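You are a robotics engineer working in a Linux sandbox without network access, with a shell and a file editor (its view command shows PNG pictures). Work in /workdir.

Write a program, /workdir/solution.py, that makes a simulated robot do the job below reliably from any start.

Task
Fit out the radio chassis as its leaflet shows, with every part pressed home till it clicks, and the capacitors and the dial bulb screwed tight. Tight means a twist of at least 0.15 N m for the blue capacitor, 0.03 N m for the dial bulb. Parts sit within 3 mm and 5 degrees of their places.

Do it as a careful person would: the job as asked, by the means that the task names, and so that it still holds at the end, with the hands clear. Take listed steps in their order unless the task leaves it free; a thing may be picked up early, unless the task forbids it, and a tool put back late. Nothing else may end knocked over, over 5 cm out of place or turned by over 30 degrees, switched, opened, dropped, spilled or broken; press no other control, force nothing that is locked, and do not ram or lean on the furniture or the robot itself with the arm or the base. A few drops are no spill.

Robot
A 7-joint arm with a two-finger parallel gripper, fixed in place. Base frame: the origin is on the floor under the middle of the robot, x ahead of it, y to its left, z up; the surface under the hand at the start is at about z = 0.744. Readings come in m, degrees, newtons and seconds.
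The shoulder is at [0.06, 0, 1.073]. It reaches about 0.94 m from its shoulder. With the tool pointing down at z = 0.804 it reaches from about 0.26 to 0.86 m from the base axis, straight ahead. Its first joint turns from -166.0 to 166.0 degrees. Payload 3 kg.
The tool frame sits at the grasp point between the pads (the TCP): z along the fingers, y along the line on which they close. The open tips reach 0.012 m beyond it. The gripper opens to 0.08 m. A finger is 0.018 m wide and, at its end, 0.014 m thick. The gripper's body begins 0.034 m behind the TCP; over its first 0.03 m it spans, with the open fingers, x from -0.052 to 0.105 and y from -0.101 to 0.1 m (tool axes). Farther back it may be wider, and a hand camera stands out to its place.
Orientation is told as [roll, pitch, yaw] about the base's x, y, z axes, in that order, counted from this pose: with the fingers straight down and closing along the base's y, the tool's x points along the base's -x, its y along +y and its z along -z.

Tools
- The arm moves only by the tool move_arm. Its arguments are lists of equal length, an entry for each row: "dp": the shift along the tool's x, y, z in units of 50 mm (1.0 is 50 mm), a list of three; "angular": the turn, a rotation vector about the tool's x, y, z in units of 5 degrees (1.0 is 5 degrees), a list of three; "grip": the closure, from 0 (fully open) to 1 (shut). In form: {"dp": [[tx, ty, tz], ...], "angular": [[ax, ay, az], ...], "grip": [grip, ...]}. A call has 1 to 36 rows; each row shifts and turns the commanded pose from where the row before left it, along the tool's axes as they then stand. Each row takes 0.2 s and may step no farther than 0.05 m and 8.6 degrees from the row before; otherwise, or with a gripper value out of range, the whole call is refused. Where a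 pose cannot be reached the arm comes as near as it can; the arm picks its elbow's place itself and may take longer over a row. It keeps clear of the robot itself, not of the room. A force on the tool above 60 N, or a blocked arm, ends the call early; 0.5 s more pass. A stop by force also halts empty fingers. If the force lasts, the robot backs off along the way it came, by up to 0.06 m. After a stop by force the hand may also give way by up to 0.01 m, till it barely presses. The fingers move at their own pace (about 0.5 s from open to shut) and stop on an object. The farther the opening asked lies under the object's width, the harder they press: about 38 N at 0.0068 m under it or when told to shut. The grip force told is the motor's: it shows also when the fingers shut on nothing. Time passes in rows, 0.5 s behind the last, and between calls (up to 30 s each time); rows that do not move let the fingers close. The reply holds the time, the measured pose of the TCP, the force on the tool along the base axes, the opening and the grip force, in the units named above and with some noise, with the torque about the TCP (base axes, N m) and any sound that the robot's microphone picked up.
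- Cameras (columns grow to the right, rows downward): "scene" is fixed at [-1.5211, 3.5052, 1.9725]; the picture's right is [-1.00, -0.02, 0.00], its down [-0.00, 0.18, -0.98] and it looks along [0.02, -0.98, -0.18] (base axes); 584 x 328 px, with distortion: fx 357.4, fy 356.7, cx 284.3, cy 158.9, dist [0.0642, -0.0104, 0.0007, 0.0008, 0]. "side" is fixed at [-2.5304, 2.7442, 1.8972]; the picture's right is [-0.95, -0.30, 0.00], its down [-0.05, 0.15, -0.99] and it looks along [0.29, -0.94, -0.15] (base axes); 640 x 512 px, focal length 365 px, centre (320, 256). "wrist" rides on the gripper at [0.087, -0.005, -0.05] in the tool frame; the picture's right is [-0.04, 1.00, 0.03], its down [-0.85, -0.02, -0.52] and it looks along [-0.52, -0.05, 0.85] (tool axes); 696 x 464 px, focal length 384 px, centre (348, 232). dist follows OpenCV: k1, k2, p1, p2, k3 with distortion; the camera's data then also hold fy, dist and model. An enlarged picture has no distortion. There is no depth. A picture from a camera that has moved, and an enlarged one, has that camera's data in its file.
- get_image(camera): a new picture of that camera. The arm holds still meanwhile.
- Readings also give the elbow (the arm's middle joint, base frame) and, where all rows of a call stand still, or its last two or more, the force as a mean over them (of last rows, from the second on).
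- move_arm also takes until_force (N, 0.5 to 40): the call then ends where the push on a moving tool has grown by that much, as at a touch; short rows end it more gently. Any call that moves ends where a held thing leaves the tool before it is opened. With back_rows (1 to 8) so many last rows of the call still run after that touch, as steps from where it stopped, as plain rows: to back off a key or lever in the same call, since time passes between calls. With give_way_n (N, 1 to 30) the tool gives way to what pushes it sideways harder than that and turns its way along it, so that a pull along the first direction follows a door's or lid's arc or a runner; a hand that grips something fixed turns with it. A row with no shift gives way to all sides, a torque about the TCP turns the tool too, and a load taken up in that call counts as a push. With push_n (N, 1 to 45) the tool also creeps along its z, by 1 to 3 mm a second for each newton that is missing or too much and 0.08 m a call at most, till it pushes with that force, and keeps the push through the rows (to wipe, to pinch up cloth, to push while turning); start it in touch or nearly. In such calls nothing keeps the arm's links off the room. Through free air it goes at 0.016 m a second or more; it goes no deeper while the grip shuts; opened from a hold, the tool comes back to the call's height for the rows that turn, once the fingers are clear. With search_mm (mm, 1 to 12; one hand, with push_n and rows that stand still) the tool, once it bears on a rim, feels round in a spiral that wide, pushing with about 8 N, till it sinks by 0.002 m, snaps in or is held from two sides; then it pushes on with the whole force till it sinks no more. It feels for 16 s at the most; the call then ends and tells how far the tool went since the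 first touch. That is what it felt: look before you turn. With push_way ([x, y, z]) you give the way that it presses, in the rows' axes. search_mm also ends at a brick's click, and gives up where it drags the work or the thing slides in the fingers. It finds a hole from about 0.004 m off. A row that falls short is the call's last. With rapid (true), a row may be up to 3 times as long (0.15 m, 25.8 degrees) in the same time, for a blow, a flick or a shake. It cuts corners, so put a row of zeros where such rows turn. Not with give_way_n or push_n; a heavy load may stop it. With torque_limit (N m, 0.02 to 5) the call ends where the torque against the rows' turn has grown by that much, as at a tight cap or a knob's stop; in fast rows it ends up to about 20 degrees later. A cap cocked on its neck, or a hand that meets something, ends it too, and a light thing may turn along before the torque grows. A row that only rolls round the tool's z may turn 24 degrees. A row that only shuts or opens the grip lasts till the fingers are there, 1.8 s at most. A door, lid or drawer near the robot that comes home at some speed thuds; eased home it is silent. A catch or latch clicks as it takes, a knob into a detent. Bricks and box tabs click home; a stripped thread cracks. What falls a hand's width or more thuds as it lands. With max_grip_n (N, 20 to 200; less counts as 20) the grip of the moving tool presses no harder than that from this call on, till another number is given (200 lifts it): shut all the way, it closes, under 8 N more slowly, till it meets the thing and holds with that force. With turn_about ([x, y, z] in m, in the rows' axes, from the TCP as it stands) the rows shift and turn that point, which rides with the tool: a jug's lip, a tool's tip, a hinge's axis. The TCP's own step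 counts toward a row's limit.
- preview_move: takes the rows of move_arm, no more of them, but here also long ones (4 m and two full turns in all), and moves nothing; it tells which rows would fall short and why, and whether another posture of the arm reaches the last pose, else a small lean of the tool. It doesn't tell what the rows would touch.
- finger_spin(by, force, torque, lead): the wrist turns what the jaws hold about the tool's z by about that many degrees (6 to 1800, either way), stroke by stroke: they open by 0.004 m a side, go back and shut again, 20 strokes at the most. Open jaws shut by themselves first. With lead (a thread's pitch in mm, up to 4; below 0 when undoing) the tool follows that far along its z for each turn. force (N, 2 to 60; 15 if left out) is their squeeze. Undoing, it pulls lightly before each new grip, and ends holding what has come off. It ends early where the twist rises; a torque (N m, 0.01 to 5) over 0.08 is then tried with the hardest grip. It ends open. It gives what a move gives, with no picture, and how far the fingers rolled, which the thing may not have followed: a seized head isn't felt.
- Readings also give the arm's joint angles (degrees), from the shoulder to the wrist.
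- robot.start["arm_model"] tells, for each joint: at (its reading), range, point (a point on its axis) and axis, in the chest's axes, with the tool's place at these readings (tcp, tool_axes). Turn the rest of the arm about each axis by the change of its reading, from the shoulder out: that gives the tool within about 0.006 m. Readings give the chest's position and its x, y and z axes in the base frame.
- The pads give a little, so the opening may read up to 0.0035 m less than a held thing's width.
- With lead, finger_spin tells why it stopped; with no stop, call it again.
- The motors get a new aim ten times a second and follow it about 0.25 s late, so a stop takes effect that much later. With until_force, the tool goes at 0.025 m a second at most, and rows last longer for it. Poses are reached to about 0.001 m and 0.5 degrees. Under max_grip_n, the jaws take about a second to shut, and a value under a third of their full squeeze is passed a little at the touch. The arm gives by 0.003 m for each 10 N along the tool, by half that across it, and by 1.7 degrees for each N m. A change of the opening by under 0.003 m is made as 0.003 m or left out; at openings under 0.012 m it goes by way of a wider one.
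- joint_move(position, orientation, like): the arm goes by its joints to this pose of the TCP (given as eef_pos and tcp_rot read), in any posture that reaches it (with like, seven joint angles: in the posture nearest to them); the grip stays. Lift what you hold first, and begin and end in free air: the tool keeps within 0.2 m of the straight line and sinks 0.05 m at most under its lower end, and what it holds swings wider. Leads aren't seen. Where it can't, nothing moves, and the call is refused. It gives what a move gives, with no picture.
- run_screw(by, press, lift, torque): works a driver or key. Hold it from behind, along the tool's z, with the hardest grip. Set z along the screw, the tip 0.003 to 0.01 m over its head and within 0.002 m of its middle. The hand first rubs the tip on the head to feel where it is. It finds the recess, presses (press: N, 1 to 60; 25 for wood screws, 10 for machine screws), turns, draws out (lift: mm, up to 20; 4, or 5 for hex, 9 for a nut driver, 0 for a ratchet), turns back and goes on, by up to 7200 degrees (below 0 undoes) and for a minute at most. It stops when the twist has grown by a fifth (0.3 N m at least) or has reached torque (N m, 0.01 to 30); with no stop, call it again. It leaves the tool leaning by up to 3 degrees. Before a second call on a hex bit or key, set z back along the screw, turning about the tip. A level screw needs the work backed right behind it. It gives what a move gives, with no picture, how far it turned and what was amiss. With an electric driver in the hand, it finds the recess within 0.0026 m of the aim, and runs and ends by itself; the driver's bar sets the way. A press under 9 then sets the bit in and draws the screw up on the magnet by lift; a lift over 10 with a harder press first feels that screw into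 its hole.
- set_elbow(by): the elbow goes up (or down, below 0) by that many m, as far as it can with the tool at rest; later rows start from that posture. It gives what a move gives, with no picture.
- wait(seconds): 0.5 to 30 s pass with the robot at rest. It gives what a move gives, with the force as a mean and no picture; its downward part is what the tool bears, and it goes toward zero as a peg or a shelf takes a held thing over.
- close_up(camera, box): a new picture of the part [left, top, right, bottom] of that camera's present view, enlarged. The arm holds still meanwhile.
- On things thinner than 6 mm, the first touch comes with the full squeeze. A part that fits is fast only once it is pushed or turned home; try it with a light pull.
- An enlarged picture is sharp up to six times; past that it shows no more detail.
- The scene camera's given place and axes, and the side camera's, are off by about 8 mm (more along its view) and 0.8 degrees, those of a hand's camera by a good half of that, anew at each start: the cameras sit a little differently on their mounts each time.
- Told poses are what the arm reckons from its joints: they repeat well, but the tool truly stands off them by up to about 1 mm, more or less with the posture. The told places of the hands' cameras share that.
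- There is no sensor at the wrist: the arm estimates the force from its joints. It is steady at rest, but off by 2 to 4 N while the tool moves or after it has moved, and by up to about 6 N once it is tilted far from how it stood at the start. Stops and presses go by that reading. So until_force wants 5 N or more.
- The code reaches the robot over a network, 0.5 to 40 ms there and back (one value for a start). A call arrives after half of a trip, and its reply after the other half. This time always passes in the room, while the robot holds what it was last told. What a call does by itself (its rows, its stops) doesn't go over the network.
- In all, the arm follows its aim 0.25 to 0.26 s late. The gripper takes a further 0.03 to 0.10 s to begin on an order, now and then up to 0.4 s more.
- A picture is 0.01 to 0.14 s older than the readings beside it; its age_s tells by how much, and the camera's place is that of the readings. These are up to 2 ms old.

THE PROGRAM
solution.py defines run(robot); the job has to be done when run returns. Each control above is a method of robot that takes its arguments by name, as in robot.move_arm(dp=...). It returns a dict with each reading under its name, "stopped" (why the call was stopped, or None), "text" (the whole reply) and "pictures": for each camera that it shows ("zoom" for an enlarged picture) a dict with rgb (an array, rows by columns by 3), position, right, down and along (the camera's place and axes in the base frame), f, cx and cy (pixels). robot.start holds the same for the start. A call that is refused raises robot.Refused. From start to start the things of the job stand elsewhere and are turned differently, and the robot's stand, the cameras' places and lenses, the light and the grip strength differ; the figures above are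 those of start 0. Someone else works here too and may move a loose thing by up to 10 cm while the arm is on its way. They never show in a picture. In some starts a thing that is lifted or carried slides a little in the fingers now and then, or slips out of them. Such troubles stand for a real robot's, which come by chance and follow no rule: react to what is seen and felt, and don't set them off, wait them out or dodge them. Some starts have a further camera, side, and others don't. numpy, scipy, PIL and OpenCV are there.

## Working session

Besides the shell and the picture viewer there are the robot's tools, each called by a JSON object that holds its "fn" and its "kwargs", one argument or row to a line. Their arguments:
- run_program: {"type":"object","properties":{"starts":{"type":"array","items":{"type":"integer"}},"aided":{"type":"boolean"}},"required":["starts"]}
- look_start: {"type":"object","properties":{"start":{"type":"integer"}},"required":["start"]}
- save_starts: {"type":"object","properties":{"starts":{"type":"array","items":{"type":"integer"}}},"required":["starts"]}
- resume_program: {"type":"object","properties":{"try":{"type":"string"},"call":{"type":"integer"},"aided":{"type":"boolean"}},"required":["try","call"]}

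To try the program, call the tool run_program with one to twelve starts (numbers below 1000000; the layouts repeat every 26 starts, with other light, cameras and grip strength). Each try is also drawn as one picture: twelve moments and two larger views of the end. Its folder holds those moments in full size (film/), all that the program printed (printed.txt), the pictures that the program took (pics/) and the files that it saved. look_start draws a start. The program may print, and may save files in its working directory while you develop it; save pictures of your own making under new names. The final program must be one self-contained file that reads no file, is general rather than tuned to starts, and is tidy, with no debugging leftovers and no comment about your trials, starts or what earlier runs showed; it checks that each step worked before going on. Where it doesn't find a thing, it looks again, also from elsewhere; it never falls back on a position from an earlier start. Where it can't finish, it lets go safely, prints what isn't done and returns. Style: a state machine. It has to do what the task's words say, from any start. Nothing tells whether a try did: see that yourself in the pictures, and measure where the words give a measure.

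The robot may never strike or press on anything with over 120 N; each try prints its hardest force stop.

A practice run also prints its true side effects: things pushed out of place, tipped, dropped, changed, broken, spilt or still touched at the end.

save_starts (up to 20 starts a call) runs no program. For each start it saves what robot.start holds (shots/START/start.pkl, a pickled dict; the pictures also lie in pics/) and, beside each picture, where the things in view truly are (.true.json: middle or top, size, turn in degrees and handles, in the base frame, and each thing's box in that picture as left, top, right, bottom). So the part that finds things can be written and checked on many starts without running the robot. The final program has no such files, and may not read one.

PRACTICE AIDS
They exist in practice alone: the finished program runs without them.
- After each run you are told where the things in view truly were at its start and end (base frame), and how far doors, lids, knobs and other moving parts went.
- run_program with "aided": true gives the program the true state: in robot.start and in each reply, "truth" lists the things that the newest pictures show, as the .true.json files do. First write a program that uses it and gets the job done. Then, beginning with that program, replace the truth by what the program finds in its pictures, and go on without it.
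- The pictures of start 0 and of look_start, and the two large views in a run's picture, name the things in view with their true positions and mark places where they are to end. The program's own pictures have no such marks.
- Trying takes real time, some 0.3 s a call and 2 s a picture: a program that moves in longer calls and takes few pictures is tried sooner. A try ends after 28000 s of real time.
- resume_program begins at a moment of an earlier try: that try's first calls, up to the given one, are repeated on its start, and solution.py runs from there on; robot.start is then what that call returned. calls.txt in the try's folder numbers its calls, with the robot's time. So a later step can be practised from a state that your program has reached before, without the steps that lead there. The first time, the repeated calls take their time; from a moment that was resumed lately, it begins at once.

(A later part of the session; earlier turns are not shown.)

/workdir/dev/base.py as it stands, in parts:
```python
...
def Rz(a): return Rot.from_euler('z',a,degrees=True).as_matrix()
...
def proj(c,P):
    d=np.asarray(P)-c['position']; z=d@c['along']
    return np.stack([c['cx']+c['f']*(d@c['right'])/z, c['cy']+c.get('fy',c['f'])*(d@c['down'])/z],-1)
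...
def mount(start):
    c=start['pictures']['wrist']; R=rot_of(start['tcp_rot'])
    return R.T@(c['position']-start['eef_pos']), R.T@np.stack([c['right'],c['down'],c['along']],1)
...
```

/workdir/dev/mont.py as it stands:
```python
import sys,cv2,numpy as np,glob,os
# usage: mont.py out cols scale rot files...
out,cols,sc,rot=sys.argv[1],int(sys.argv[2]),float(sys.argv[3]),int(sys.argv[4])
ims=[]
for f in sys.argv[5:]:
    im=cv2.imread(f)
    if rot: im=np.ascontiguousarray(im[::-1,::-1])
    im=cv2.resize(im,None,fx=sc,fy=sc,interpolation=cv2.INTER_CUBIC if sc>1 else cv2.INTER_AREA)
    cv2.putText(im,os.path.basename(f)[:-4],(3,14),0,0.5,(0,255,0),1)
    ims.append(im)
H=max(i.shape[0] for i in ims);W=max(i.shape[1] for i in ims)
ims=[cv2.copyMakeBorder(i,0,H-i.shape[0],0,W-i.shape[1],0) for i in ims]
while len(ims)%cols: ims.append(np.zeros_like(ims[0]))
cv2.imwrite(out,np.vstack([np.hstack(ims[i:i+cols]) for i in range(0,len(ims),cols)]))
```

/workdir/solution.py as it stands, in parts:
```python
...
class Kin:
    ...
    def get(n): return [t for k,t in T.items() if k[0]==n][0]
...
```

{"fn": "run_program", "kwargs": {
  "starts": [5,10,11,12,13,14,15,16,17,18,19],
  "aided": true
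}}

```text
start 5: the program ran to its end; ended at 89 s after 88 calls; force stops 0; side effects: none; picture: runs/009_start5/film.png
truly, at the start (base frame, m): radio chassis middle [0.415, 0.207, 0.787], turned 6.0 degrees; red valve middle [0.533, 0.4, 0.787], turned -73.0 degrees; grey valve middle [0.366, 0.5, 0.752], turned -129.0 degrees; gold valve middle [0.541, 0.531, 0.753], turned 4.0 degrees; small glass valve middle [0.412, 0.527, 0.746], turned -87.0 degrees; small glass valve middle [0.65, 0.584, 0.746], turned -27.0 degrees; small glass valve middle [0.721, 0.34, 0.746], turned -92.0 degrees; screening can middle [0.391, -0.011, 0.752], turned 53.0 degrees; screening can middle [0.68, 0.106, 0.752], turned 95.0 degrees; screening can middle [0.401, 0.069, 0.752], turned -170.0 degrees; copper coil middle [0.434, 0.365, 0.752], turned -150.0 degrees; copper coil middle [0.65, 0.18, 0.752], turned 9.0 degrees; blue capacitor middle [0.879, -0.059, 0.75], turned -3.0 degrees; blue capacitor middle [0.602, 0.065, 0.75], turned -39.0 degrees; dial bulb middle [0.659, -0.147, 0.743], turned -41.0 degrees; white fuse middle [0.668, -0.052, 0.765], turned 104.0 degrees
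truly, at the end (base frame, m): radio chassis middle [0.415, 0.207, 0.787], turned 6.0 degrees; red valve middle [0.533, 0.4, 0.787], turned -73.0 degrees; gold valve middle [0.541, 0.531, 0.753], turned 4.0 degrees; small glass valve middle [0.65, 0.584, 0.746], turned -27.0 degrees; small glass valve middle [0.721, 0.34, 0.746], turned -92.0 degrees; screening can middle [0.68, 0.106, 0.752], turned 95.0 degrees; copper coil middle [0.65, 0.18, 0.752], turned 9.0 degrees; blue capacitor middle [0.879, -0.059, 0.75], turned -3.0 degrees; white fuse middle [0.668, -0.052, 0.765], turned 104.0 degrees; black aerial rod middle [0.719, -0.039, 0.765], turned 104.0 degrees

start 10: the program ran to its end; ended at 89 s after 88 calls; force stops 0; side effects: none; picture: runs/009_start10/film.png
truly, at the start (base frame, m): radio chassis middle [0.605, 0.08, 0.783], turned -82.0 degrees; red valve middle [0.451, 0.107, 0.75], turned -114.0 degrees; gold valve middle [0.449, 0.169, 0.75], turned -177.0 degrees; screening can middle [0.77, -0.055, 0.75], turned -52.0 degrees; screening can middle [0.768, -0.31, 0.75], turned -121.0 degrees; screening can middle [0.753, 0.106, 0.75], turned -173.0 degrees; copper coil middle [0.579, 0.425, 0.75], turned 178.0 degrees; blue capacitor middle [0.433, -0.037, 0.748], turned 134.0 degrees; blue capacitor middle [0.433, -0.172, 0.748], turned 100.0 degrees; dial bulb middle [0.566, -0.153, 0.758], turned 116.0 degrees; white fuse middle [0.672, -0.178, 0.762], turned 91.0 degrees; black aerial rod middle [0.723, -0.176, 0.762], turned 91.0 degrees; parts holder middle [0.62, -0.179, 0.749], turned -89.0 degrees
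truly, at the end (base frame, m): radio chassis middle [0.605, 0.08, 0.783], turned -82.0 degrees; screening can middle [0.77, -0.055, 0.75], turned -52.0 degrees; screening can middle [0.768, -0.31, 0.75], turned -121.0 degrees; screening can middle [0.753, 0.106, 0.75], turned -173.0 degrees; copper coil middle [0.579, 0.425, 0.75], turned 178.0 degrees; copper coil middle [0.74, 0.23, 0.75], turned -146.0 degrees; white fuse middle [0.672, -0.178, 0.762], turned 91.0 degrees; black aerial rod middle [0.723, -0.176, 0.762], turned 91.0 degrees; radio leaflet middle [0.907, 0.099, 0.867], turned -86.0 degrees

start 11: the program ran to its end; ended at 86 s after 88 calls; force stops 0; side effects: none; picture: runs/009_start11/film.png
truly, at the start (base frame, m): radio chassis middle [0.589, 0.195, 0.789], turned -79.0 degrees; red valve middle [0.392, 0.365, 0.754], turned -149.0 degrees; grey valve middle [0.639, 0.587, 0.754], turned -140.0 degrees; gold valve middle [0.44, 0.505, 0.754], turned -11.0 degrees; small glass valve middle [0.393, 0.436, 0.748], turned -41.0 degrees; small glass valve middle [0.722, 0.298, 0.748], turned 160.0 degrees; small glass valve middle [0.429, 0.29, 0.748], turned -152.0 degrees; screening can middle [0.423, 0.15, 0.754], turned 87.0 degrees; screening can middle [0.369, 0.103, 0.754], turned 113.0 degrees; screening can middle [0.486, -0.006, 0.754], turned 123.0 degrees; copper coil middle [0.532, 0.562, 0.753], turned 73.0 degrees; copper coil middle [0.741, 0.228, 0.753], turned -135.0 degrees; blue capacitor middle [0.758, -0.128, 0.751], turned -53.0 degrees; blue capacitor middle [0.745, 0.147, 0.751], turned -31.0 degrees; dial bulb middle [0.778, 0.088, 0.744], turned 159.0 degrees; white fuse middle [0.731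, -0.034, 0.766], turned 112.0 degrees
truly, at the end (base frame, m): radio chassis middle [0.589, 0.195, 0.789], turned -79.0 degrees; grey valve middle [0.639, 0.587, 0.754], turned -140.0 degrees; small glass valve middle [0.722, 0.298, 0.748], turned 160.0 degrees; screening can middle [0.423, 0.15, 0.754], turned 87.0 degrees; copper coil middle [0.532, 0.562, 0.753], turned 73.0 degrees; copper coil middle [0.741, 0.228, 0.753], turned -135.0 degrees; blue capacitor middle [0.758, -0.128, 0.751], turned -53.0 degrees; blue capacitor middle [0.745, 0.147, 0.751], turned -31.0 degrees; dial bulb middle [0.778, 0.088, 0.744], turned 159.0 degrees; white fuse middle [0.731, -0.034, 0.766], turned 112.0 degrees; black aerial rod middle [0.78, -0.014, 0.766], turned 112.0 degrees; radio leaflet middle [0.896, 0.268, 0.875], turned -77.0 degrees

start 12: the program ran to its end; ended at 89 s after 88 calls; force stops 0; side effects: none; picture: runs/009_start12/film.png
truly, at the start (base frame, m): radio chassis middle [0.522, -0.32, 0.782], turned -120.0 degrees; red valve middle [0.493, -0.094, 0.748], turned -160.0 degrees; grey valve middle [0.715, -0.233, 0.748], turned -144.0 degrees; gold valve middle [0.846, -0.084, 0.748], turned -105.0 degrees; small glass valve middle [0.611, 0.074, 0.742], turned 118.0 degrees; small glass valve middle [0.528, 0.016, 0.742], turned -123.0 degrees; small glass valve middle [0.391, -0.262, 0.742], turned 111.0 degrees; screening can middle [0.432, -0.195, 0.748], turned 32.0 degrees; screening can middle [0.289, -0.274, 0.748], turned -5.0 degrees; copper coil middle [0.675, 0.021, 0.748], turned -48.0 degrees; copper coil middle [0.836, -0.163, 0.748], turned 43.0 degrees; blue capacitor middle [0.326, -0.626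, 0.746], turned 87.0 degrees; blue capacitor middle [0.548, -0.67, 0.746], turned -128.0 degrees; dial bulb middle [0.662, -0.4, 0.739], turned 24.0 degrees; white fuse middle [0.48, -0.566, 0.76], turned 62.0 degrees; black aerial rod middle [0.526, -0.59, 0.76], turned 62.0 degrees
truly, at the end (base frame, m): radio chassis middle [0.522, -0.32, 0.782], turned -120.0 degrees; grey valve middle [0.715, -0.233, 0.748], turned -144.0 degrees; gold valve middle [0.846, -0.084, 0.748], turned -105.0 degrees; screening can middle [0.432, -0.195, 0.748], turned 32.0 degrees; screening can middle [0.289, -0.274, 0.748], turned -5.0 degrees; copper coil middle [0.836, -0.163, 0.748], turned 43.0 degrees; blue capacitor middle [0.548, -0.67, 0.746], turned -128.0 degrees; dial bulb middle [0.662, -0.4, 0.739], turned 24.0 degrees; white fuse middle [0.48, -0.566, 0.76], turned 62.0 degrees; black aerial rod middle [0.526, -0.59, 0.76], turned 62.0 degrees; radio leaflet middle [0.791, -0.449, 0.866], turned -122.0 degrees

start 13: the program ran to its end; ended at 87 s after 88 calls; force stops 0; side effects: none; picture: runs/009_start13/film.png
truly, at the start (base frame, m): radio chassis middle [0.578, 0.038, 0.793], turned -3.0 degrees; red valve middle [0.461, 0.265, 0.76], turned -103.0 degrees; grey valve middle [0.558, 0.321, 0.76], turned -166.0 degrees; gold valve middle [0.48, 0.347, 0.76], turned 142.0 degrees; small glass valve middle [0.535, 0.205, 0.78], turned 159.0 degrees; small glass valve middle [0.442, 0.196, 0.754], turned -132.0 degrees; small glass valve middle [0.767, 0.169, 0.754], turned 29.0 degrees; screening can middle [0.701, -0.127, 0.76], turned -167.0 degrees; screening can middle [0.842, -0.107, 0.76], turned 141.0 degrees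; screening can middle [0.498, -0.161, 0.76], turned -72.0 degrees; copper coil middle [0.776, 0.394, 0.76], turned -44.0 degrees; copper coil middle [0.83, 0.321, 0.76], turned -51.0 degrees; blue capacitor middle [0.463, -0.266, 0.758], turned 109.0 degrees; blue capacitor middle [0.579, -0.348, 0.758], turned -81.0 degrees; dial bulb middle [0.776, -0.335, 0.751], turned -81.0 degrees; white fuse middle [0.759, -0.218, 0.772], turned 112.0 degrees
truly, at the end (base frame, m): radio chassis middle [0.578, 0.038, 0.793], turned -3.0 degrees; red valve middle [0.461, 0.265, 0.76], turned -103.0 degrees; grey valve middle [0.558, 0.321, 0.76], turned -166.0 degrees; gold valve middle [0.48, 0.347, 0.76], turned 142.0 degrees; small glass valve middle [0.767, 0.169, 0.754], turned 29.0 degrees; screening can middle [0.701, -0.127, 0.76], turned -167.0 degrees; screening can middle [0.842, -0.107, 0.76], turned 141.0 degrees; copper coil middle [0.776, 0.394, 0.76], turned -44.0 degrees; copper coil middle [0.83, 0.321, 0.76], turned -51.0 degrees; dial bulb middle [0.776, -0.335, 0.751], turned -81.0 degrees; white fuse middle [0.759, -0.218, 0.772], turned 112.0 degrees; black aerial rod middle [0.806, -0.199, 0.772], turned 112.0 degrees; radio leaflet middle [0.96, 0.069, 0.869], turned -79.0 degrees

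start 14: the program ran to its end; ended at 65 s after 70 calls; force stops 0; side effects: none; picture: runs/009_start14/film.png
truly, at the start (base frame, m): radio chassis middle [0.582, -0.019, 0.784], turned -105.0 degrees; red valve middle [0.736, -0.003, 0.75], turned -158.0 degrees; grey valve middle [0.513, -0.269, 0.784], turned -179.0 degrees; gold valve middle [0.776, 0.105, 0.75], turned -111.0 degrees; small glass valve middle [0.468, 0.255, 0.744], turned -169.0 degrees; small glass valve middle [0.564, 0.346, 0.744], turned 173.0 degrees; small glass valve middle [0.814, 0.335, 0.744], turned -33.0 degrees; screening can middle [0.402, -0.253, 0.75], turned -2.0 degrees; screening can middle [0.538, -0.42, 0.75], turned -138.0 degrees; screening can middle [0.651, 0.266, 0.775], turned 64.0 degrees; copper coil middle [0.425, 0.148, 0.75], turned 102.0 degrees; copper coil middle [0.478, 0.315, 0.75], turned 122.0 degrees; blue capacitor middle [0.41, -0.333, 0.748], turned -136.0 degrees; blue capacitor middle [0.854, -0.313, 0.748], turned 13.0 degrees; dial bulb middle [0.407, -0.035, 0.741], turned -133.0 degrees; white fuse middle [0.75, 0.221, 0.762], turned 81.0 degrees
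truly, at the end (base frame, m): radio chassis middle [0.582, -0.019, 0.784], turned -105.0 degrees; red valve middle [0.736, -0.003, 0.75], turned -158.0 degrees; gold valve middle [0.776, 0.105, 0.75], turned -111.0 degrees; small glass valve middle [0.814, 0.335, 0.744], turned -33.0 degrees; screening can middle [0.651, 0.266, 0.775], turned 64.0 degrees; blue capacitor middle [0.854, -0.313, 0.748], turned 13.0 degrees; white fuse middle [0.75, 0.221, 0.762], turned 81.0 degrees; black aerial rod middle [0.802, 0.213, 0.762], turned 81.0 degrees; radio leaflet middle [0.931, 0.023, 0.861], turned -94.0 degrees
STOP grid 13 the arm was blocked; the commanded pose is now the measured one [0.2108, -0.2408, 0.9696]
STOP grid 14 the arm was blocked (hand on something outside); the commanded pose is now the measured one [0.2134, -0.2284, 0.97]
refused it found no way there; nothing moved
refused it found no way there; nothing moved
refused it found no way there; nothing moved
refused it found no way there; nothing moved
refused it found no way there; nothing moved
refused it found no way there; nothing moved
STOP grid 15 the arm was blocked (hand on something outside); the commanded pose is now the measured one [0.2099, -0.2248, 0.974]
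STOP grid 16 the arm was blocked (hand on something outside); the commanded pose is now the measured one [0.2061, -0.2344, 0.9744]
STOP grid 17 the arm was blocked (hand on something outside); the commanded pose is now the measured one [0.2068, -0.2233, 0.9755]
STOP grid 18 the arm was blocked; the commanded pose is now the measured one [0.1986, -0.2321, 0.9744]
refused it found no way there; nothing moved
refused it found no way there; nothing moved
refused it found no way there; nothing moved

start 15: the program ran to its end; ended at 89 s after 88 calls; force stops 0; side effects: none; picture: runs/009_start15/film.png
truly, at the start (base frame, m): radio chassis middle [0.592, -0.043, 0.793], turned -83.0 degrees; red valve middle [0.422, 0.254, 0.761], turned -180.0 degrees; grey valve middle [0.415, 0.103, 0.761], turned 40.0 degrees; gold valve middle [0.513, 0.289, 0.761], turned 146.0 degrees; small glass valve middle [0.465, -0.124, 0.755], turned -54.0 degrees; small glass valve middle [0.742, 0.311, 0.755], turned 158.0 degrees; small glass valve middle [0.78, 0.195, 0.755], turned -121.0 degrees; screening can middle [0.775, -0.167, 0.761], turned 8.0 degrees; screening can middle [0.827, -0.333, 0.761], turned -72.0 degrees; copper coil middle [0.431, -0.052, 0.76], turned -177.0 degrees; copper coil middle [0.728, 0.108, 0.76], turned 26.0 degrees; blue capacitor middle [0.756, -0.111, 0.758], turned 176.0 degrees; valve holder middle [0.607, 0.201, 0.753], turned -86.0 degrees; letter b block middle [0.521, 0.375, 0.756], turned -71.0 degrees; letter e block middle [0.449, 0.381, 0.757], turned -106.0 degrees; red locking wedge middle [0.658, 0.364, 0.763], turned -43.0 degrees
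truly, at the end (base frame, m): radio chassis middle [0.592, -0.043, 0.793], turned -83.0 degrees; red valve middle [0.422, 0.254, 0.761], turned -180.0 degrees; grey valve middle [0.415, 0.103, 0.761], turned 40.0 degrees; gold valve middle [0.513, 0.289, 0.761], turned 146.0 degrees; small glass valve middle [0.742, 0.311, 0.755], turned 158.0 degrees; small glass valve middle [0.78, 0.195, 0.755], turned -121.0 degrees; screening can middle [0.775, -0.167, 0.761], turned 8.0 degrees; screening can middle [0.827, -0.333, 0.761], turned -72.0 degrees; copper coil middle [0.728, 0.108, 0.76], turned 26.0 degrees; blue capacitor middle [0.756, -0.111, 0.758], turned 176.0 degrees; white fuse middle [0.692, -0.329, 0.772], turned 80.0 degrees; black aerial rod middle [0.741, -0.337, 0.772], turned 80.0 degrees; radio leaflet middle [0.912, -0.041, 0.872], turned -86.0 degrees

start 16: the program ran to its end; ended at 90 s after 88 calls; force stops 0; side effects: none; picture: runs/009_start16/film.png
truly, at the start (base frame, m): radio chassis middle [0.666, -0.034, 0.786], turned -90.0 degrees; red valve middle [0.503, 0.314, 0.752], turned -78.0 degrees; grey valve middle [0.53, 0.013, 0.753], turned 54.0 degrees; gold valve middle [0.824, 0.32, 0.752], turned -58.0 degrees; small glass valve middle [0.516, 0.212, 0.747], turned -134.0 degrees; small glass valve middle [0.803, -0.041, 0.747], turned -42.0 degrees; small glass valve middle [0.812, 0.126, 0.747], turned -146.0 degrees; screening can middle [0.842, -0.102, 0.752], turned -62.0 degrees; copper coil middle [0.481, 0.093, 0.752], turned -175.0 degrees; copper coil middle [0.863, 0.265, 0.752], turned -10.0 degrees; dial bulb middle [0.493, -0.091, 0.743], turned 55.0 degrees; letter e block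 middle [0.536, 0.379, 0.748], turned -116.0 degrees; valve holder middle [0.705, 0.25, 0.744], turned 89.0 degrees; letter b block middle [0.606, 0.445, 0.747], turned -122.0 degrees; red locking wedge middle [0.728, 0.423, 0.754], turned -144.0 degrees; letter s block middle [0.648, 0.494, 0.747], turned -132.0 degrees
truly, at the end (base frame, m): radio chassis middle [0.666, -0.034, 0.786], turned -90.0 degrees; gold valve middle [0.824, 0.32, 0.752], turned -58.0 degrees; small glass valve middle [0.803, -0.041, 0.747], turned -42.0 degrees; small glass valve middle [0.812, 0.126, 0.747], turned -146.0 degrees; screening can middle [0.842, -0.102, 0.752], turned -62.0 degrees; copper coil middle [0.863, 0.265, 0.752], turned -10.0 degrees; white fuse middle [0.78, -0.279, 0.764], turned 85.0 degrees; black aerial rod middle [0.831, -0.283, 0.764], turned 85.0 degrees; radio leaflet middle [0.978, 0.009, 0.867], turned -85.0 degrees

start 17: the program ran to its end; ended at 86 s after 88 calls; force stops 0; side effects: none; picture: runs/009_start17/film.png
truly, at the start (base frame, m): radio chassis middle [0.593, 0.17, 0.783], turned -96.0 degrees; red valve middle [0.762, 0.29, 0.749], turned -74.0 degrees; grey valve middle [0.582, 0.504, 0.749], turned -22.0 degrees; gold valve middle [0.463, 0.465, 0.749], turned -84.0 degrees; small glass valve middle [0.477, 0.515, 0.743], turned 130.0 degrees; small glass valve middle [0.434, 0.328, 0.743], turned -96.0 degrees; small glass valve middle [0.714, 0.389, 0.77], turned -90.0 degrees; screening can middle [0.328, -0.074, 0.749], turned 74.0 degrees; screening can middle [0.532, -0.201, 0.749], turned 47.0 degrees; screening can middle [0.752, 0.028, 0.749], turned 139.0 degrees; copper coil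 middle [0.437, 0.14, 0.748], turned -125.0 degrees; copper coil middle [0.755, 0.177, 0.748], turned 168.0 degrees; blue capacitor middle [0.409, 0.02, 0.747], turned -113.0 degrees; blue capacitor middle [0.758, -0.196, 0.747], turned 58.0 degrees; dial bulb middle [0.434, -0.104, 0.74], turned -2.0 degrees; white fuse middle [0.662, -0.089, 0.761], turned 82.0 degrees
truly, at the end (base frame, m): radio chassis middle [0.593, 0.17, 0.783], turned -96.0 degrees; red valve middle [0.762, 0.29, 0.749], turned -74.0 degrees; small glass valve middle [0.714, 0.389, 0.77], turned -90.0 degrees; screening can middle [0.752, 0.028, 0.749], turned 139.0 degrees; copper coil middle [0.755, 0.177, 0.748], turned 168.0 degrees; blue capacitor middle [0.758, -0.196, 0.747], turned 58.0 degrees; white fuse middle [0.662, -0.089, 0.761], turned 82.0 degrees; black aerial rod middle [0.713, -0.096, 0.761], turned 82.0 degrees

start 18: the program crashed; ended at 89 s after 87 calls; force stops 0; side effects: none; picture: runs/009_start18/film.png
truly, at the start (base frame, m): radio chassis middle [0.479, -0.117, 0.78], turned 161.0 degrees; red valve middle [0.474, 0.069, 0.746], turned 156.0 degrees; grey valve middle [0.794, 0.167, 0.746], turned -19.0 degrees; gold valve middle [0.521, 0.155, 0.746], turned -177.0 degrees; small glass valve middle [0.605, 0.186, 0.74], turned 125.0 degrees; small glass valve middle [0.783, -0.071, 0.74], turned 18.0 degrees; small glass valve middle [0.798, -0.202, 0.74], turned 102.0 degrees; screening can middle [0.736, -0.156, 0.746], turned 2.0 degrees; copper coil middle [0.715, -0.228, 0.746], turned 4.0 degrees; copper coil middle [0.729, -0.084, 0.746], turned -108.0 degrees; blue capacitor middle [0.736, -0.309, 0.744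], turned -107.0 degrees; letter e block middle [0.55, 0.258, 0.741], turned -111.0 degrees; letter l block middle [0.519, 0.364, 0.742], turned -114.0 degrees; letter b block middle [0.652, 0.234, 0.741], turned -101.0 degrees; valve holder middle [0.669, 0.092, 0.738], turned -93.0 degrees; red locking wedge middle [0.711, 0.221, 0.748], turned -86.0 degrees
truly, at the end (base frame, m): radio chassis middle [0.479, -0.117, 0.78], turned 161.0 degrees; red valve middle [0.474, 0.069, 0.746], turned 156.0 degrees; grey valve middle [0.794, 0.167, 0.746], turned -19.0 degrees; gold valve middle [0.521, 0.155, 0.746], turned -177.0 degrees; small glass valve middle [0.783, -0.071, 0.74], turned 18.0 degrees; small glass valve middle [0.798, -0.202, 0.74], turned 102.0 degrees; screening can middle [0.736, -0.156, 0.746], turned 2.0 degrees; copper coil middle [0.715, -0.228, 0.746], turned 4.0 degrees; copper coil middle [0.729, -0.084, 0.746], turned -108.0 degrees; blue capacitor middle [0.736, -0.309, 0.744], turned -107.0 degrees; dial bulb middle [0.683, -0.308, 0.737], turned 57.0 degrees; white fuse middle [0.702, -0.44, 0.758], turned 83.0 degrees; black aerial rod middle [0.754, -0.446, 0.758], turned 83.0 degrees
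Traceback (most recent call last):
  File "solution.py", line 120, in run
    lf=get('radio leaflet')
  File "solution.py", line 99, in get
    def get(n): return [t for k,t in T.items() if k[0]==n][0]
                       ~~~~~~~~~~~~~~~~~~~~~~~~~~~~~~~~~~~^^^
IndexError: list index out of range

start 19: the program crashed; ended at 39 s after 36 calls; force stops 0; side effects: none; picture: runs/009_start19/film.png
truly, at the start (base frame, m): radio chassis middle [0.647, 0.164, 0.79], turned -91.0 degrees; red valve middle [0.505, 0.351, 0.783], turned 10.0 degrees; gold valve middle [0.474, 0.399, 0.756], turned -103.0 degrees; grey valve middle [0.715, 0.539, 0.756], turned 154.0 degrees; small glass valve middle [0.545, 0.381, 0.777], turned 12.0 degrees; small glass valve middle [0.447, 0.214, 0.751], turned 38.0 degrees; small glass valve middle [0.487, 0.225, 0.751], turned -56.0 degrees; screening can middle [0.395, -0.006, 0.756], turned 46.0 degrees; screening can middle [0.466, 0.109, 0.756], turned -27.0 degrees; copper coil middle [0.602, 0.518, 0.756], turned -28.0 degrees; copper coil middle [0.368, 0.37, 0.756], turned 180.0 degrees; blue capacitor middle [0.791, 0.218, 0.754], turned -121.0 degrees; blue capacitor middle [0.658, -0.242, 0.754], turned -145.0 degrees; white fuse middle [0.763, -0.115, 0.768], turned 87.0 degrees; black aerial rod middle [0.814, -0.117, 0.769], turned 87.0 degrees; letter l block middle [0.443, 0.627, 0.752], turned -67.0 degrees
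truly, at the end (base frame, m): radio chassis middle [0.647, 0.164, 0.79], turned -91.0 degrees; red valve middle [0.505, 0.351, 0.783], turned 10.0 degrees; gold valve middle [0.474, 0.399, 0.756], turned -103.0 degrees; grey valve middle [0.715, 0.539, 0.756], turned 154.0 degrees; small glass valve middle [0.545, 0.381, 0.777], turned 12.0 degrees; small glass valve middle [0.447, 0.214, 0.751], turned 38.0 degrees; small glass valve middle [0.487, 0.225, 0.751], turned -56.0 degrees; screening can middle [0.395, -0.006, 0.756], turned 46.0 degrees; screening can middle [0.477, -0.051, 0.756], turned 91.0 degrees; screening can middle [0.466, 0.109, 0.756], turned -27.0 degrees; copper coil middle [0.602, 0.518, 0.756], turned -28.0 degrees; copper coil middle [0.368, 0.37, 0.756], turned 180.0 degrees; blue capacitor middle [0.791, 0.218, 0.754], turned -121.0 degrees; blue capacitor middle [0.658, -0.242, 0.754], turned -145.0 degrees; dial bulb middle [0.808, 0.073, 0.747], turned -120.0 degrees; white fuse middle [0.763, -0.115, 0.768], turned 87.0 degrees
Traceback (most recent call last):
  File "solution.py", line 112, in run
    u=np.array(get('parts holder')['centre'])-get('valve holder')['centre']; u[2]=0; u/=np.linalg.norm(u); v=np.array([-u[1],u[0],0]); az=np.degrees(np.arctan2(v[1],v[0]))
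                                              ~~~^^^^^^^^^^^^^^^^
  File "solution.py", line 99, in get
    def get(n): return [t for k,t in T.items() if k[0]==n][0]
                       ~~~~~~~~~~~~~~~~~~~~~~~~~~~~~~~~~~~^^^
IndexError: list index out of range
```

```bash
cd /workdir; for s in 5 10 11 12 13 14 15 16 17; do mv runs/009_start$s/survey.pkl data/s$s.pkl; done; rm -rf runs/008_* runs/009_*; cat > dev/leaf.py <<'E'
import pickle,cv2,numpy as np
ims=[];ref=None;sift=cv2.SIFT_create()
for s in range(18):
    D=pickle.load(open(f'/workdir/data/s{s}.pkl','rb'))
    z=[x for x in D['S'] if x['tag']=='leafz']
    if not z: continue
    im=np.ascontiguousarray(z[0]['pic']['rgb'][::-1,::-1,::-1])
    k,d=sift.detectAndCompute(im,None)
    if ref is None: ref=(k,d)
    mm=[a for a,b in cv2.BFMatcher().knnMatch(d,ref[1],2) if a.distance<0.7*b.distance]
    H,_=cv2.findHomography(np.float32([k[a.queryIdx].pt for a in mm]),np.float32([ref[0][a.trainIdx].pt for a in mm]),cv2.RANSAC,2)
    w=cv2.warpPerspective(im,H,(696,464))[40:,30:670]
    w=cv2.resize(w,(464,307),interpolation=cv2.INTER_AREA); cv2.putText(w,str(s),(400,25),0,0.8,(0,160,0),2); ims.append(w)
ims=ims[1:17]
cv2.imwrite('/workdir/pics/m.png',np.vstack([np.hstack(ims[i:i+4]) for i in range(0,len(ims),4)]))
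E
python3 dev/leaf.py
```

```text
(no output)
```

View /workdir/pics/m.png

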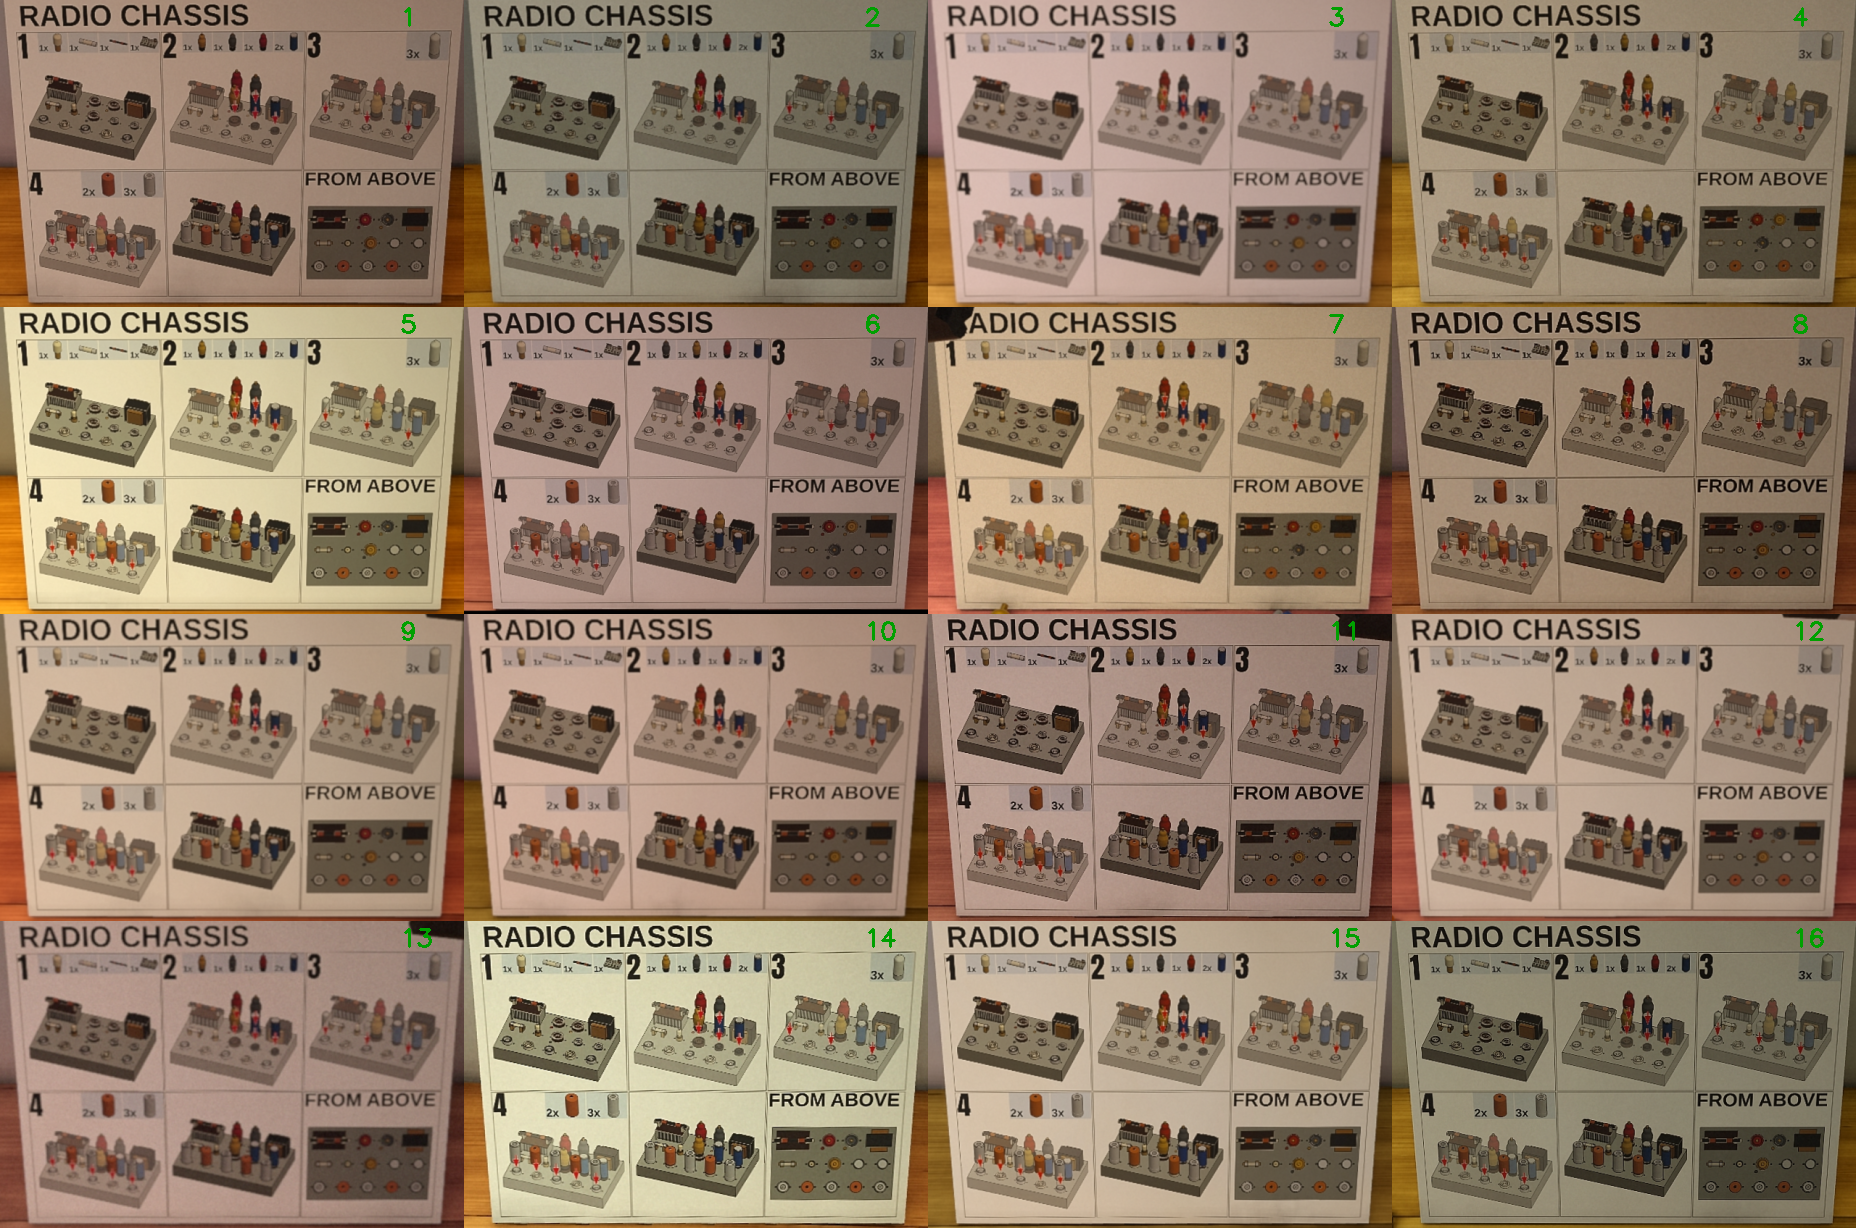

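```bash
cd /workdir
cat > dev/r1.py <<'E'
import pickle,numpy as np,sys,cv2
sys.path.insert(0,'dev')
from base import *
from scipy.optimize import least_squares
def ba(D):
    S=[x for x in D['S'] if x['tag'] in('cal','grid')]
    sift=cv2.SIFT_create(1500,contrastThreshold=0.02); F=[sift.detectAndCompute(cv2.cvtColor(x['pic']['rgb'],cv2.COLOR_RGB2GRAY),None) for x in S]
    I=[];J=[];U=[];V=[]
    for i in range(len(S)):
        for j in range(i):
            for a,b in cv2.BFMatcher().knnMatch(F[i][1],F[j][1],2):
                if a.distance<0.6*b.distance: I.append(i);J.append(j);U.append(F[i][0][a.queryIdx].pt);V.append(F[j][0][a.trainIdx].pt)
    I,J,U,V=map(np.array,(I,J,U,V)); c=S[0]['pic']
    C=np.array([np.stack([x['pic'][k] for k in('right','down','along')],1) for x in S]); P=np.array([x['pic']['position'] for x in S])
    def res(x):
        C2=C@Rot.from_rotvec(x[3:6]).as_matrix(); P2=P+C@x[:3]
        def ray(I,U):
            d=np.c_[(U-0.25+0.5-[c['cx'],c['cy']])/(c['f']*(1+x[6])),np.ones(len(U))]; d[:,:2]*=1+x[7]*(d[:,:2]**2).sum(1)[:,None]; d=np.einsum('nij,nj->ni',C2[I],d); return d/np.linalg.norm(d,axis=1)[:,None]
        n=np.cross(ray(I,U),ray(J,V)); return 1000*((P2[I]-P2[J])*n).sum(1)/np.linalg.norm(n,axis=1)
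    x=np.zeros(8)
    for fs in(3,1,0.4): x=least_squares(res,x,loss='cauchy',f_scale=fs,x_scale=0.01).x
    print(len(I),np.median(np.abs(res(0*x))).round(2),np.median(np.abs(res(x))).round(2),(x[:3]*1000).round(1),np.degrees(x[3:6]).round(2),x[6:].round(4),c['f'],c.get('dist'))
    return x
if __name__=='__main__':
  for s in (0,1,5,8,13):
    D=pickle.load(open(f'data/s{s}.pkl','rb')); x=ba(D)
    m=mount(D['start']); print('   true mount',(m[0]+m[1]@x[:3]).round(4))
    if s!=8: continue
    ch=[t for t in D['T'] if t['name']=='radio chassis'][0]; sc=ch['size'][0]/0.32; out=[]
    for k in (0,1):
        c=dict([y for y in D['S'] if y['tag']=='cal'][k]['pic']); C=np.stack([c[k] for k in('right','down','along')],1)
        c['position']=c['position']+C@x[:3]; c['right'],c['down'],c['along']=(C@Rot.from_rotvec(x[3:6]).as_matrix()).T
        X,Y=np.meshgrid(np.arange(-900,900)/5e3,-np.arange(-550,550)/5e3)
        W=np.stack([X,Y,0*X+0.04],-1)*sc@Rz(ch['yaw']).T+[*ch['centre'][:2],ch['foot_top_z'][0]]
        uv=(proj(c,W)-0.5).astype(np.float32); out.append(cv2.remap(c['rgb'][...,::-1],uv[...,0],uv[...,1],cv2.INTER_CUBIC))
    im=np.clip(0.9*out[0]+0.5*out[1],0,255).astype(np.uint8)
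    for g in range(0,1800,100): im[:,g]=(0,255,0)
    for g in range(50,1100,100): im[g]=(0,255,0)
    cv2.imwrite('pics/m.png',im)
E
python3 dev/r1.py
```

```text
3766 37.01 37.21 [0.2 4.8 5.1] [-0.3   0.32  0.53] [-0.0017 -0.0005] 384.3 None
   true mount [ 0.0803 -0.0055 -0.0478]
3596 4.31 3.72 [ 2.3 -1.4  9.2] [ 0.27 -0.23 -0.16] [-0.0033  0.0003] 357.8 None
   true mount [ 0.0851 -0.0021 -0.0407]
6254 3.48 1.11 [ 0.1  1.9 -6.6] [0.16 0.22 0.34] [ 0.0008 -0.0007] 345.0 None
   true mount [ 0.092  -0.0032 -0.0507]
3480 1.93 0.79 [1.  2.2 2. ] [-0.23 -0.11 -0.38] [-0.0009 -0.0008] 318.0 None
   true mount [ 0.089   0.005  -0.0431]
4293 11.63 11.67 [ 0.9  3.4 -1.4] [0.08 0.18 0.38] [-0.0003  0.    ] 323.1 None
   true mount [ 0.0853 -0.0026 -0.0518]
```

View /workdir/pics/m.png

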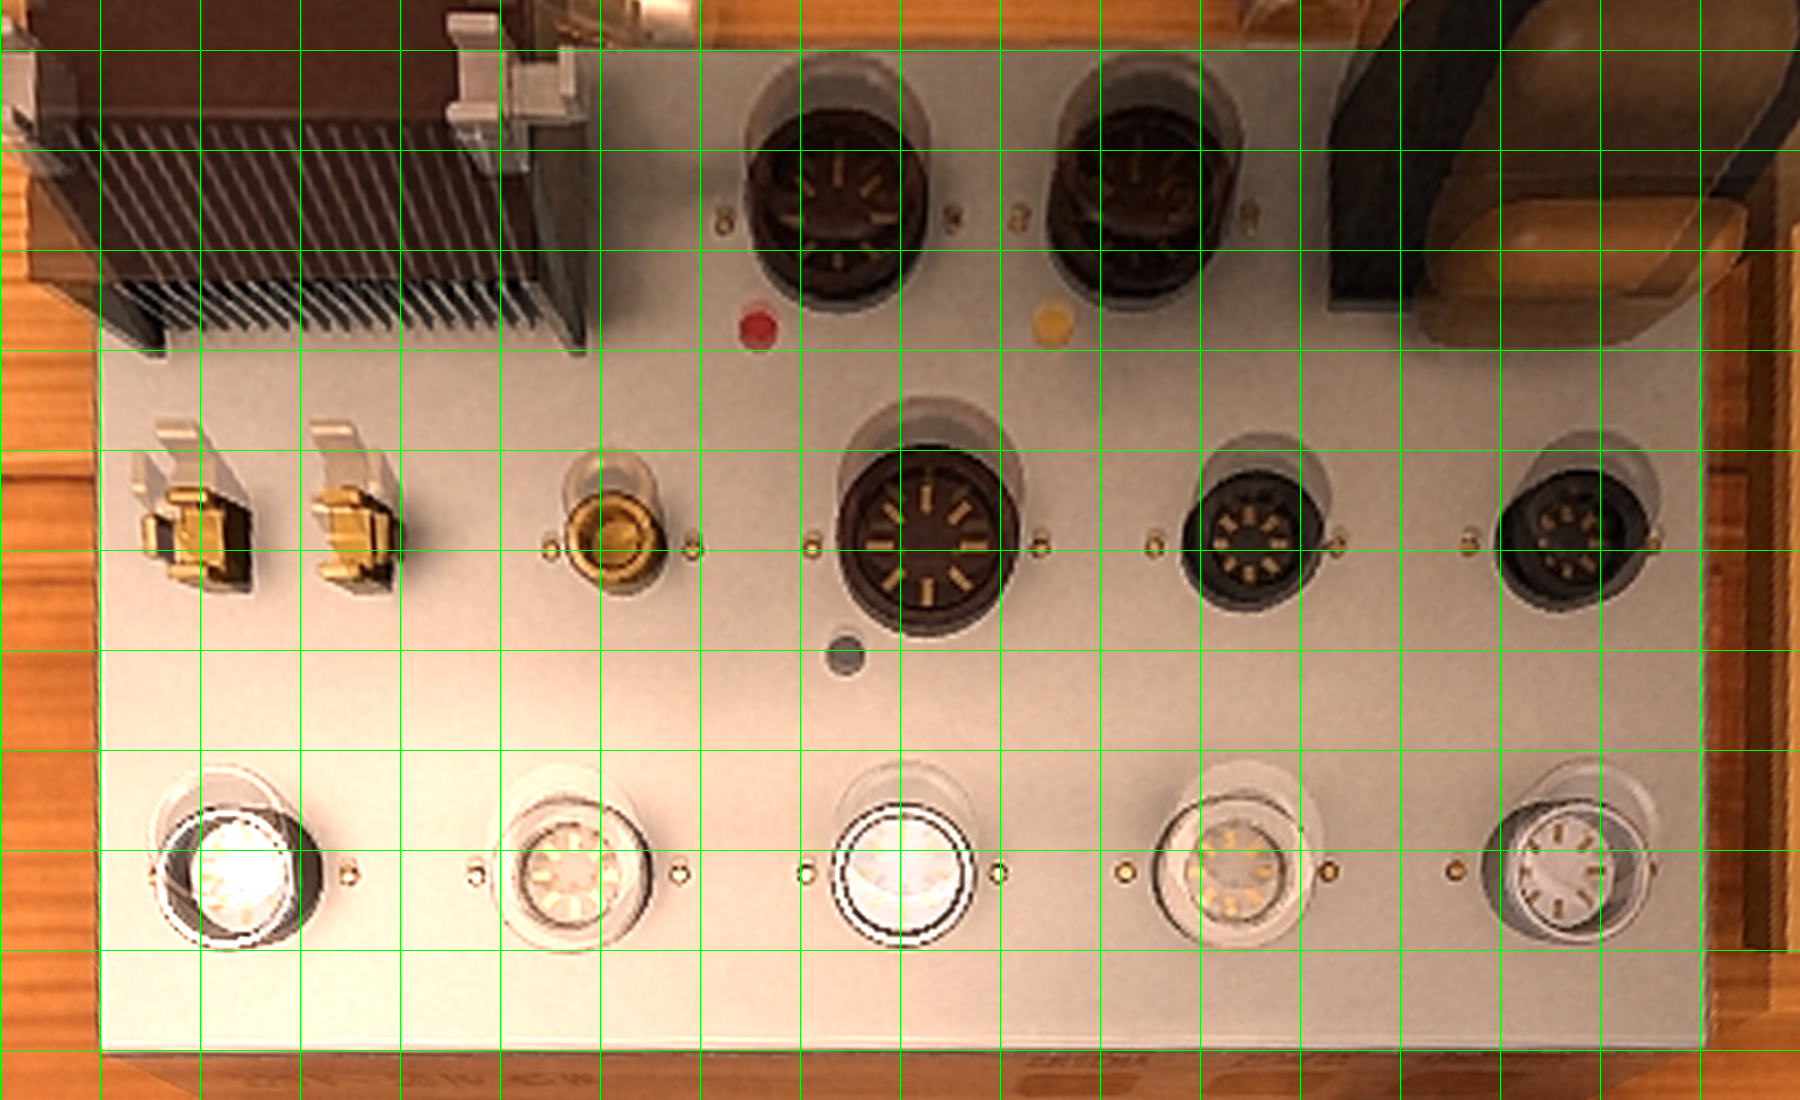

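```bash
cd /workdir; cat > dev/leaf2.py <<'E'
import pickle,cv2,numpy as np,sys
sys.path.insert(0,'dev')
from base import *
ims=[];ref=None;sift=cv2.SIFT_create()
for s in (0,1,2,5,7,8):
    D=pickle.load(open(f'/workdir/data/s{s}.pkl','rb'))
    z=[x for x in D['S'] if x['tag']=='leafz']
    im=np.ascontiguousarray(z[0]['pic']['rgb'][::-1,::-1,::-1])
    k,d=sift.detectAndCompute(im,None)
    if ref is None: ref=(k,d)
    mm=[a for a,b in cv2.BFMatcher().knnMatch(d,ref[1],2) if a.distance<0.7*b.distance]
    H,_=cv2.findHomography(np.float32([k[a.queryIdx].pt for a in mm]),np.float32([ref[0][a.trainIdx].pt for a in mm]),cv2.RANSAC,2)
    w=cv2.warpPerspective(im,np.array([[1.7,0,-250*1.7],[0,1.7,-300*1.7],[0,0,1]])@H,(660,240),flags=cv2.INTER_CUBIC)
    ch=[t for t in D['T'] if t['name']=='radio chassis'][0]; sc=ch['size'][0]/0.32
    c=[y for y in D['S'] if y['tag']=='cal'][0]['pic']
    X,Y=np.meshgrid(np.arange(-100,160)/2e3,-np.arange(-170,70)/2e3)
    W=np.stack([X,Y,0*X+0.04],-1)*sc@Rz(ch['yaw']).T+[*ch['centre'][:2],ch['foot_top_z'][0]]
    uv=(proj(c,W)-0.5).astype(np.float32)
    w=np.hstack([w,cv2.remap(c['rgb'][...,::-1],uv[...,0],uv[...,1],cv2.INTER_CUBIC)])
    cv2.putText(w,str(s),(10,25),0,0.8,(0,160,0),2); ims.append(w)
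cv2.imwrite('/workdir/pics/m.png',np.vstack([np.hstack(ims[i:i+2]) for i in range(0,len(ims),2)]))
E
python3 dev/leaf2.py
```

```text
(no output)
```

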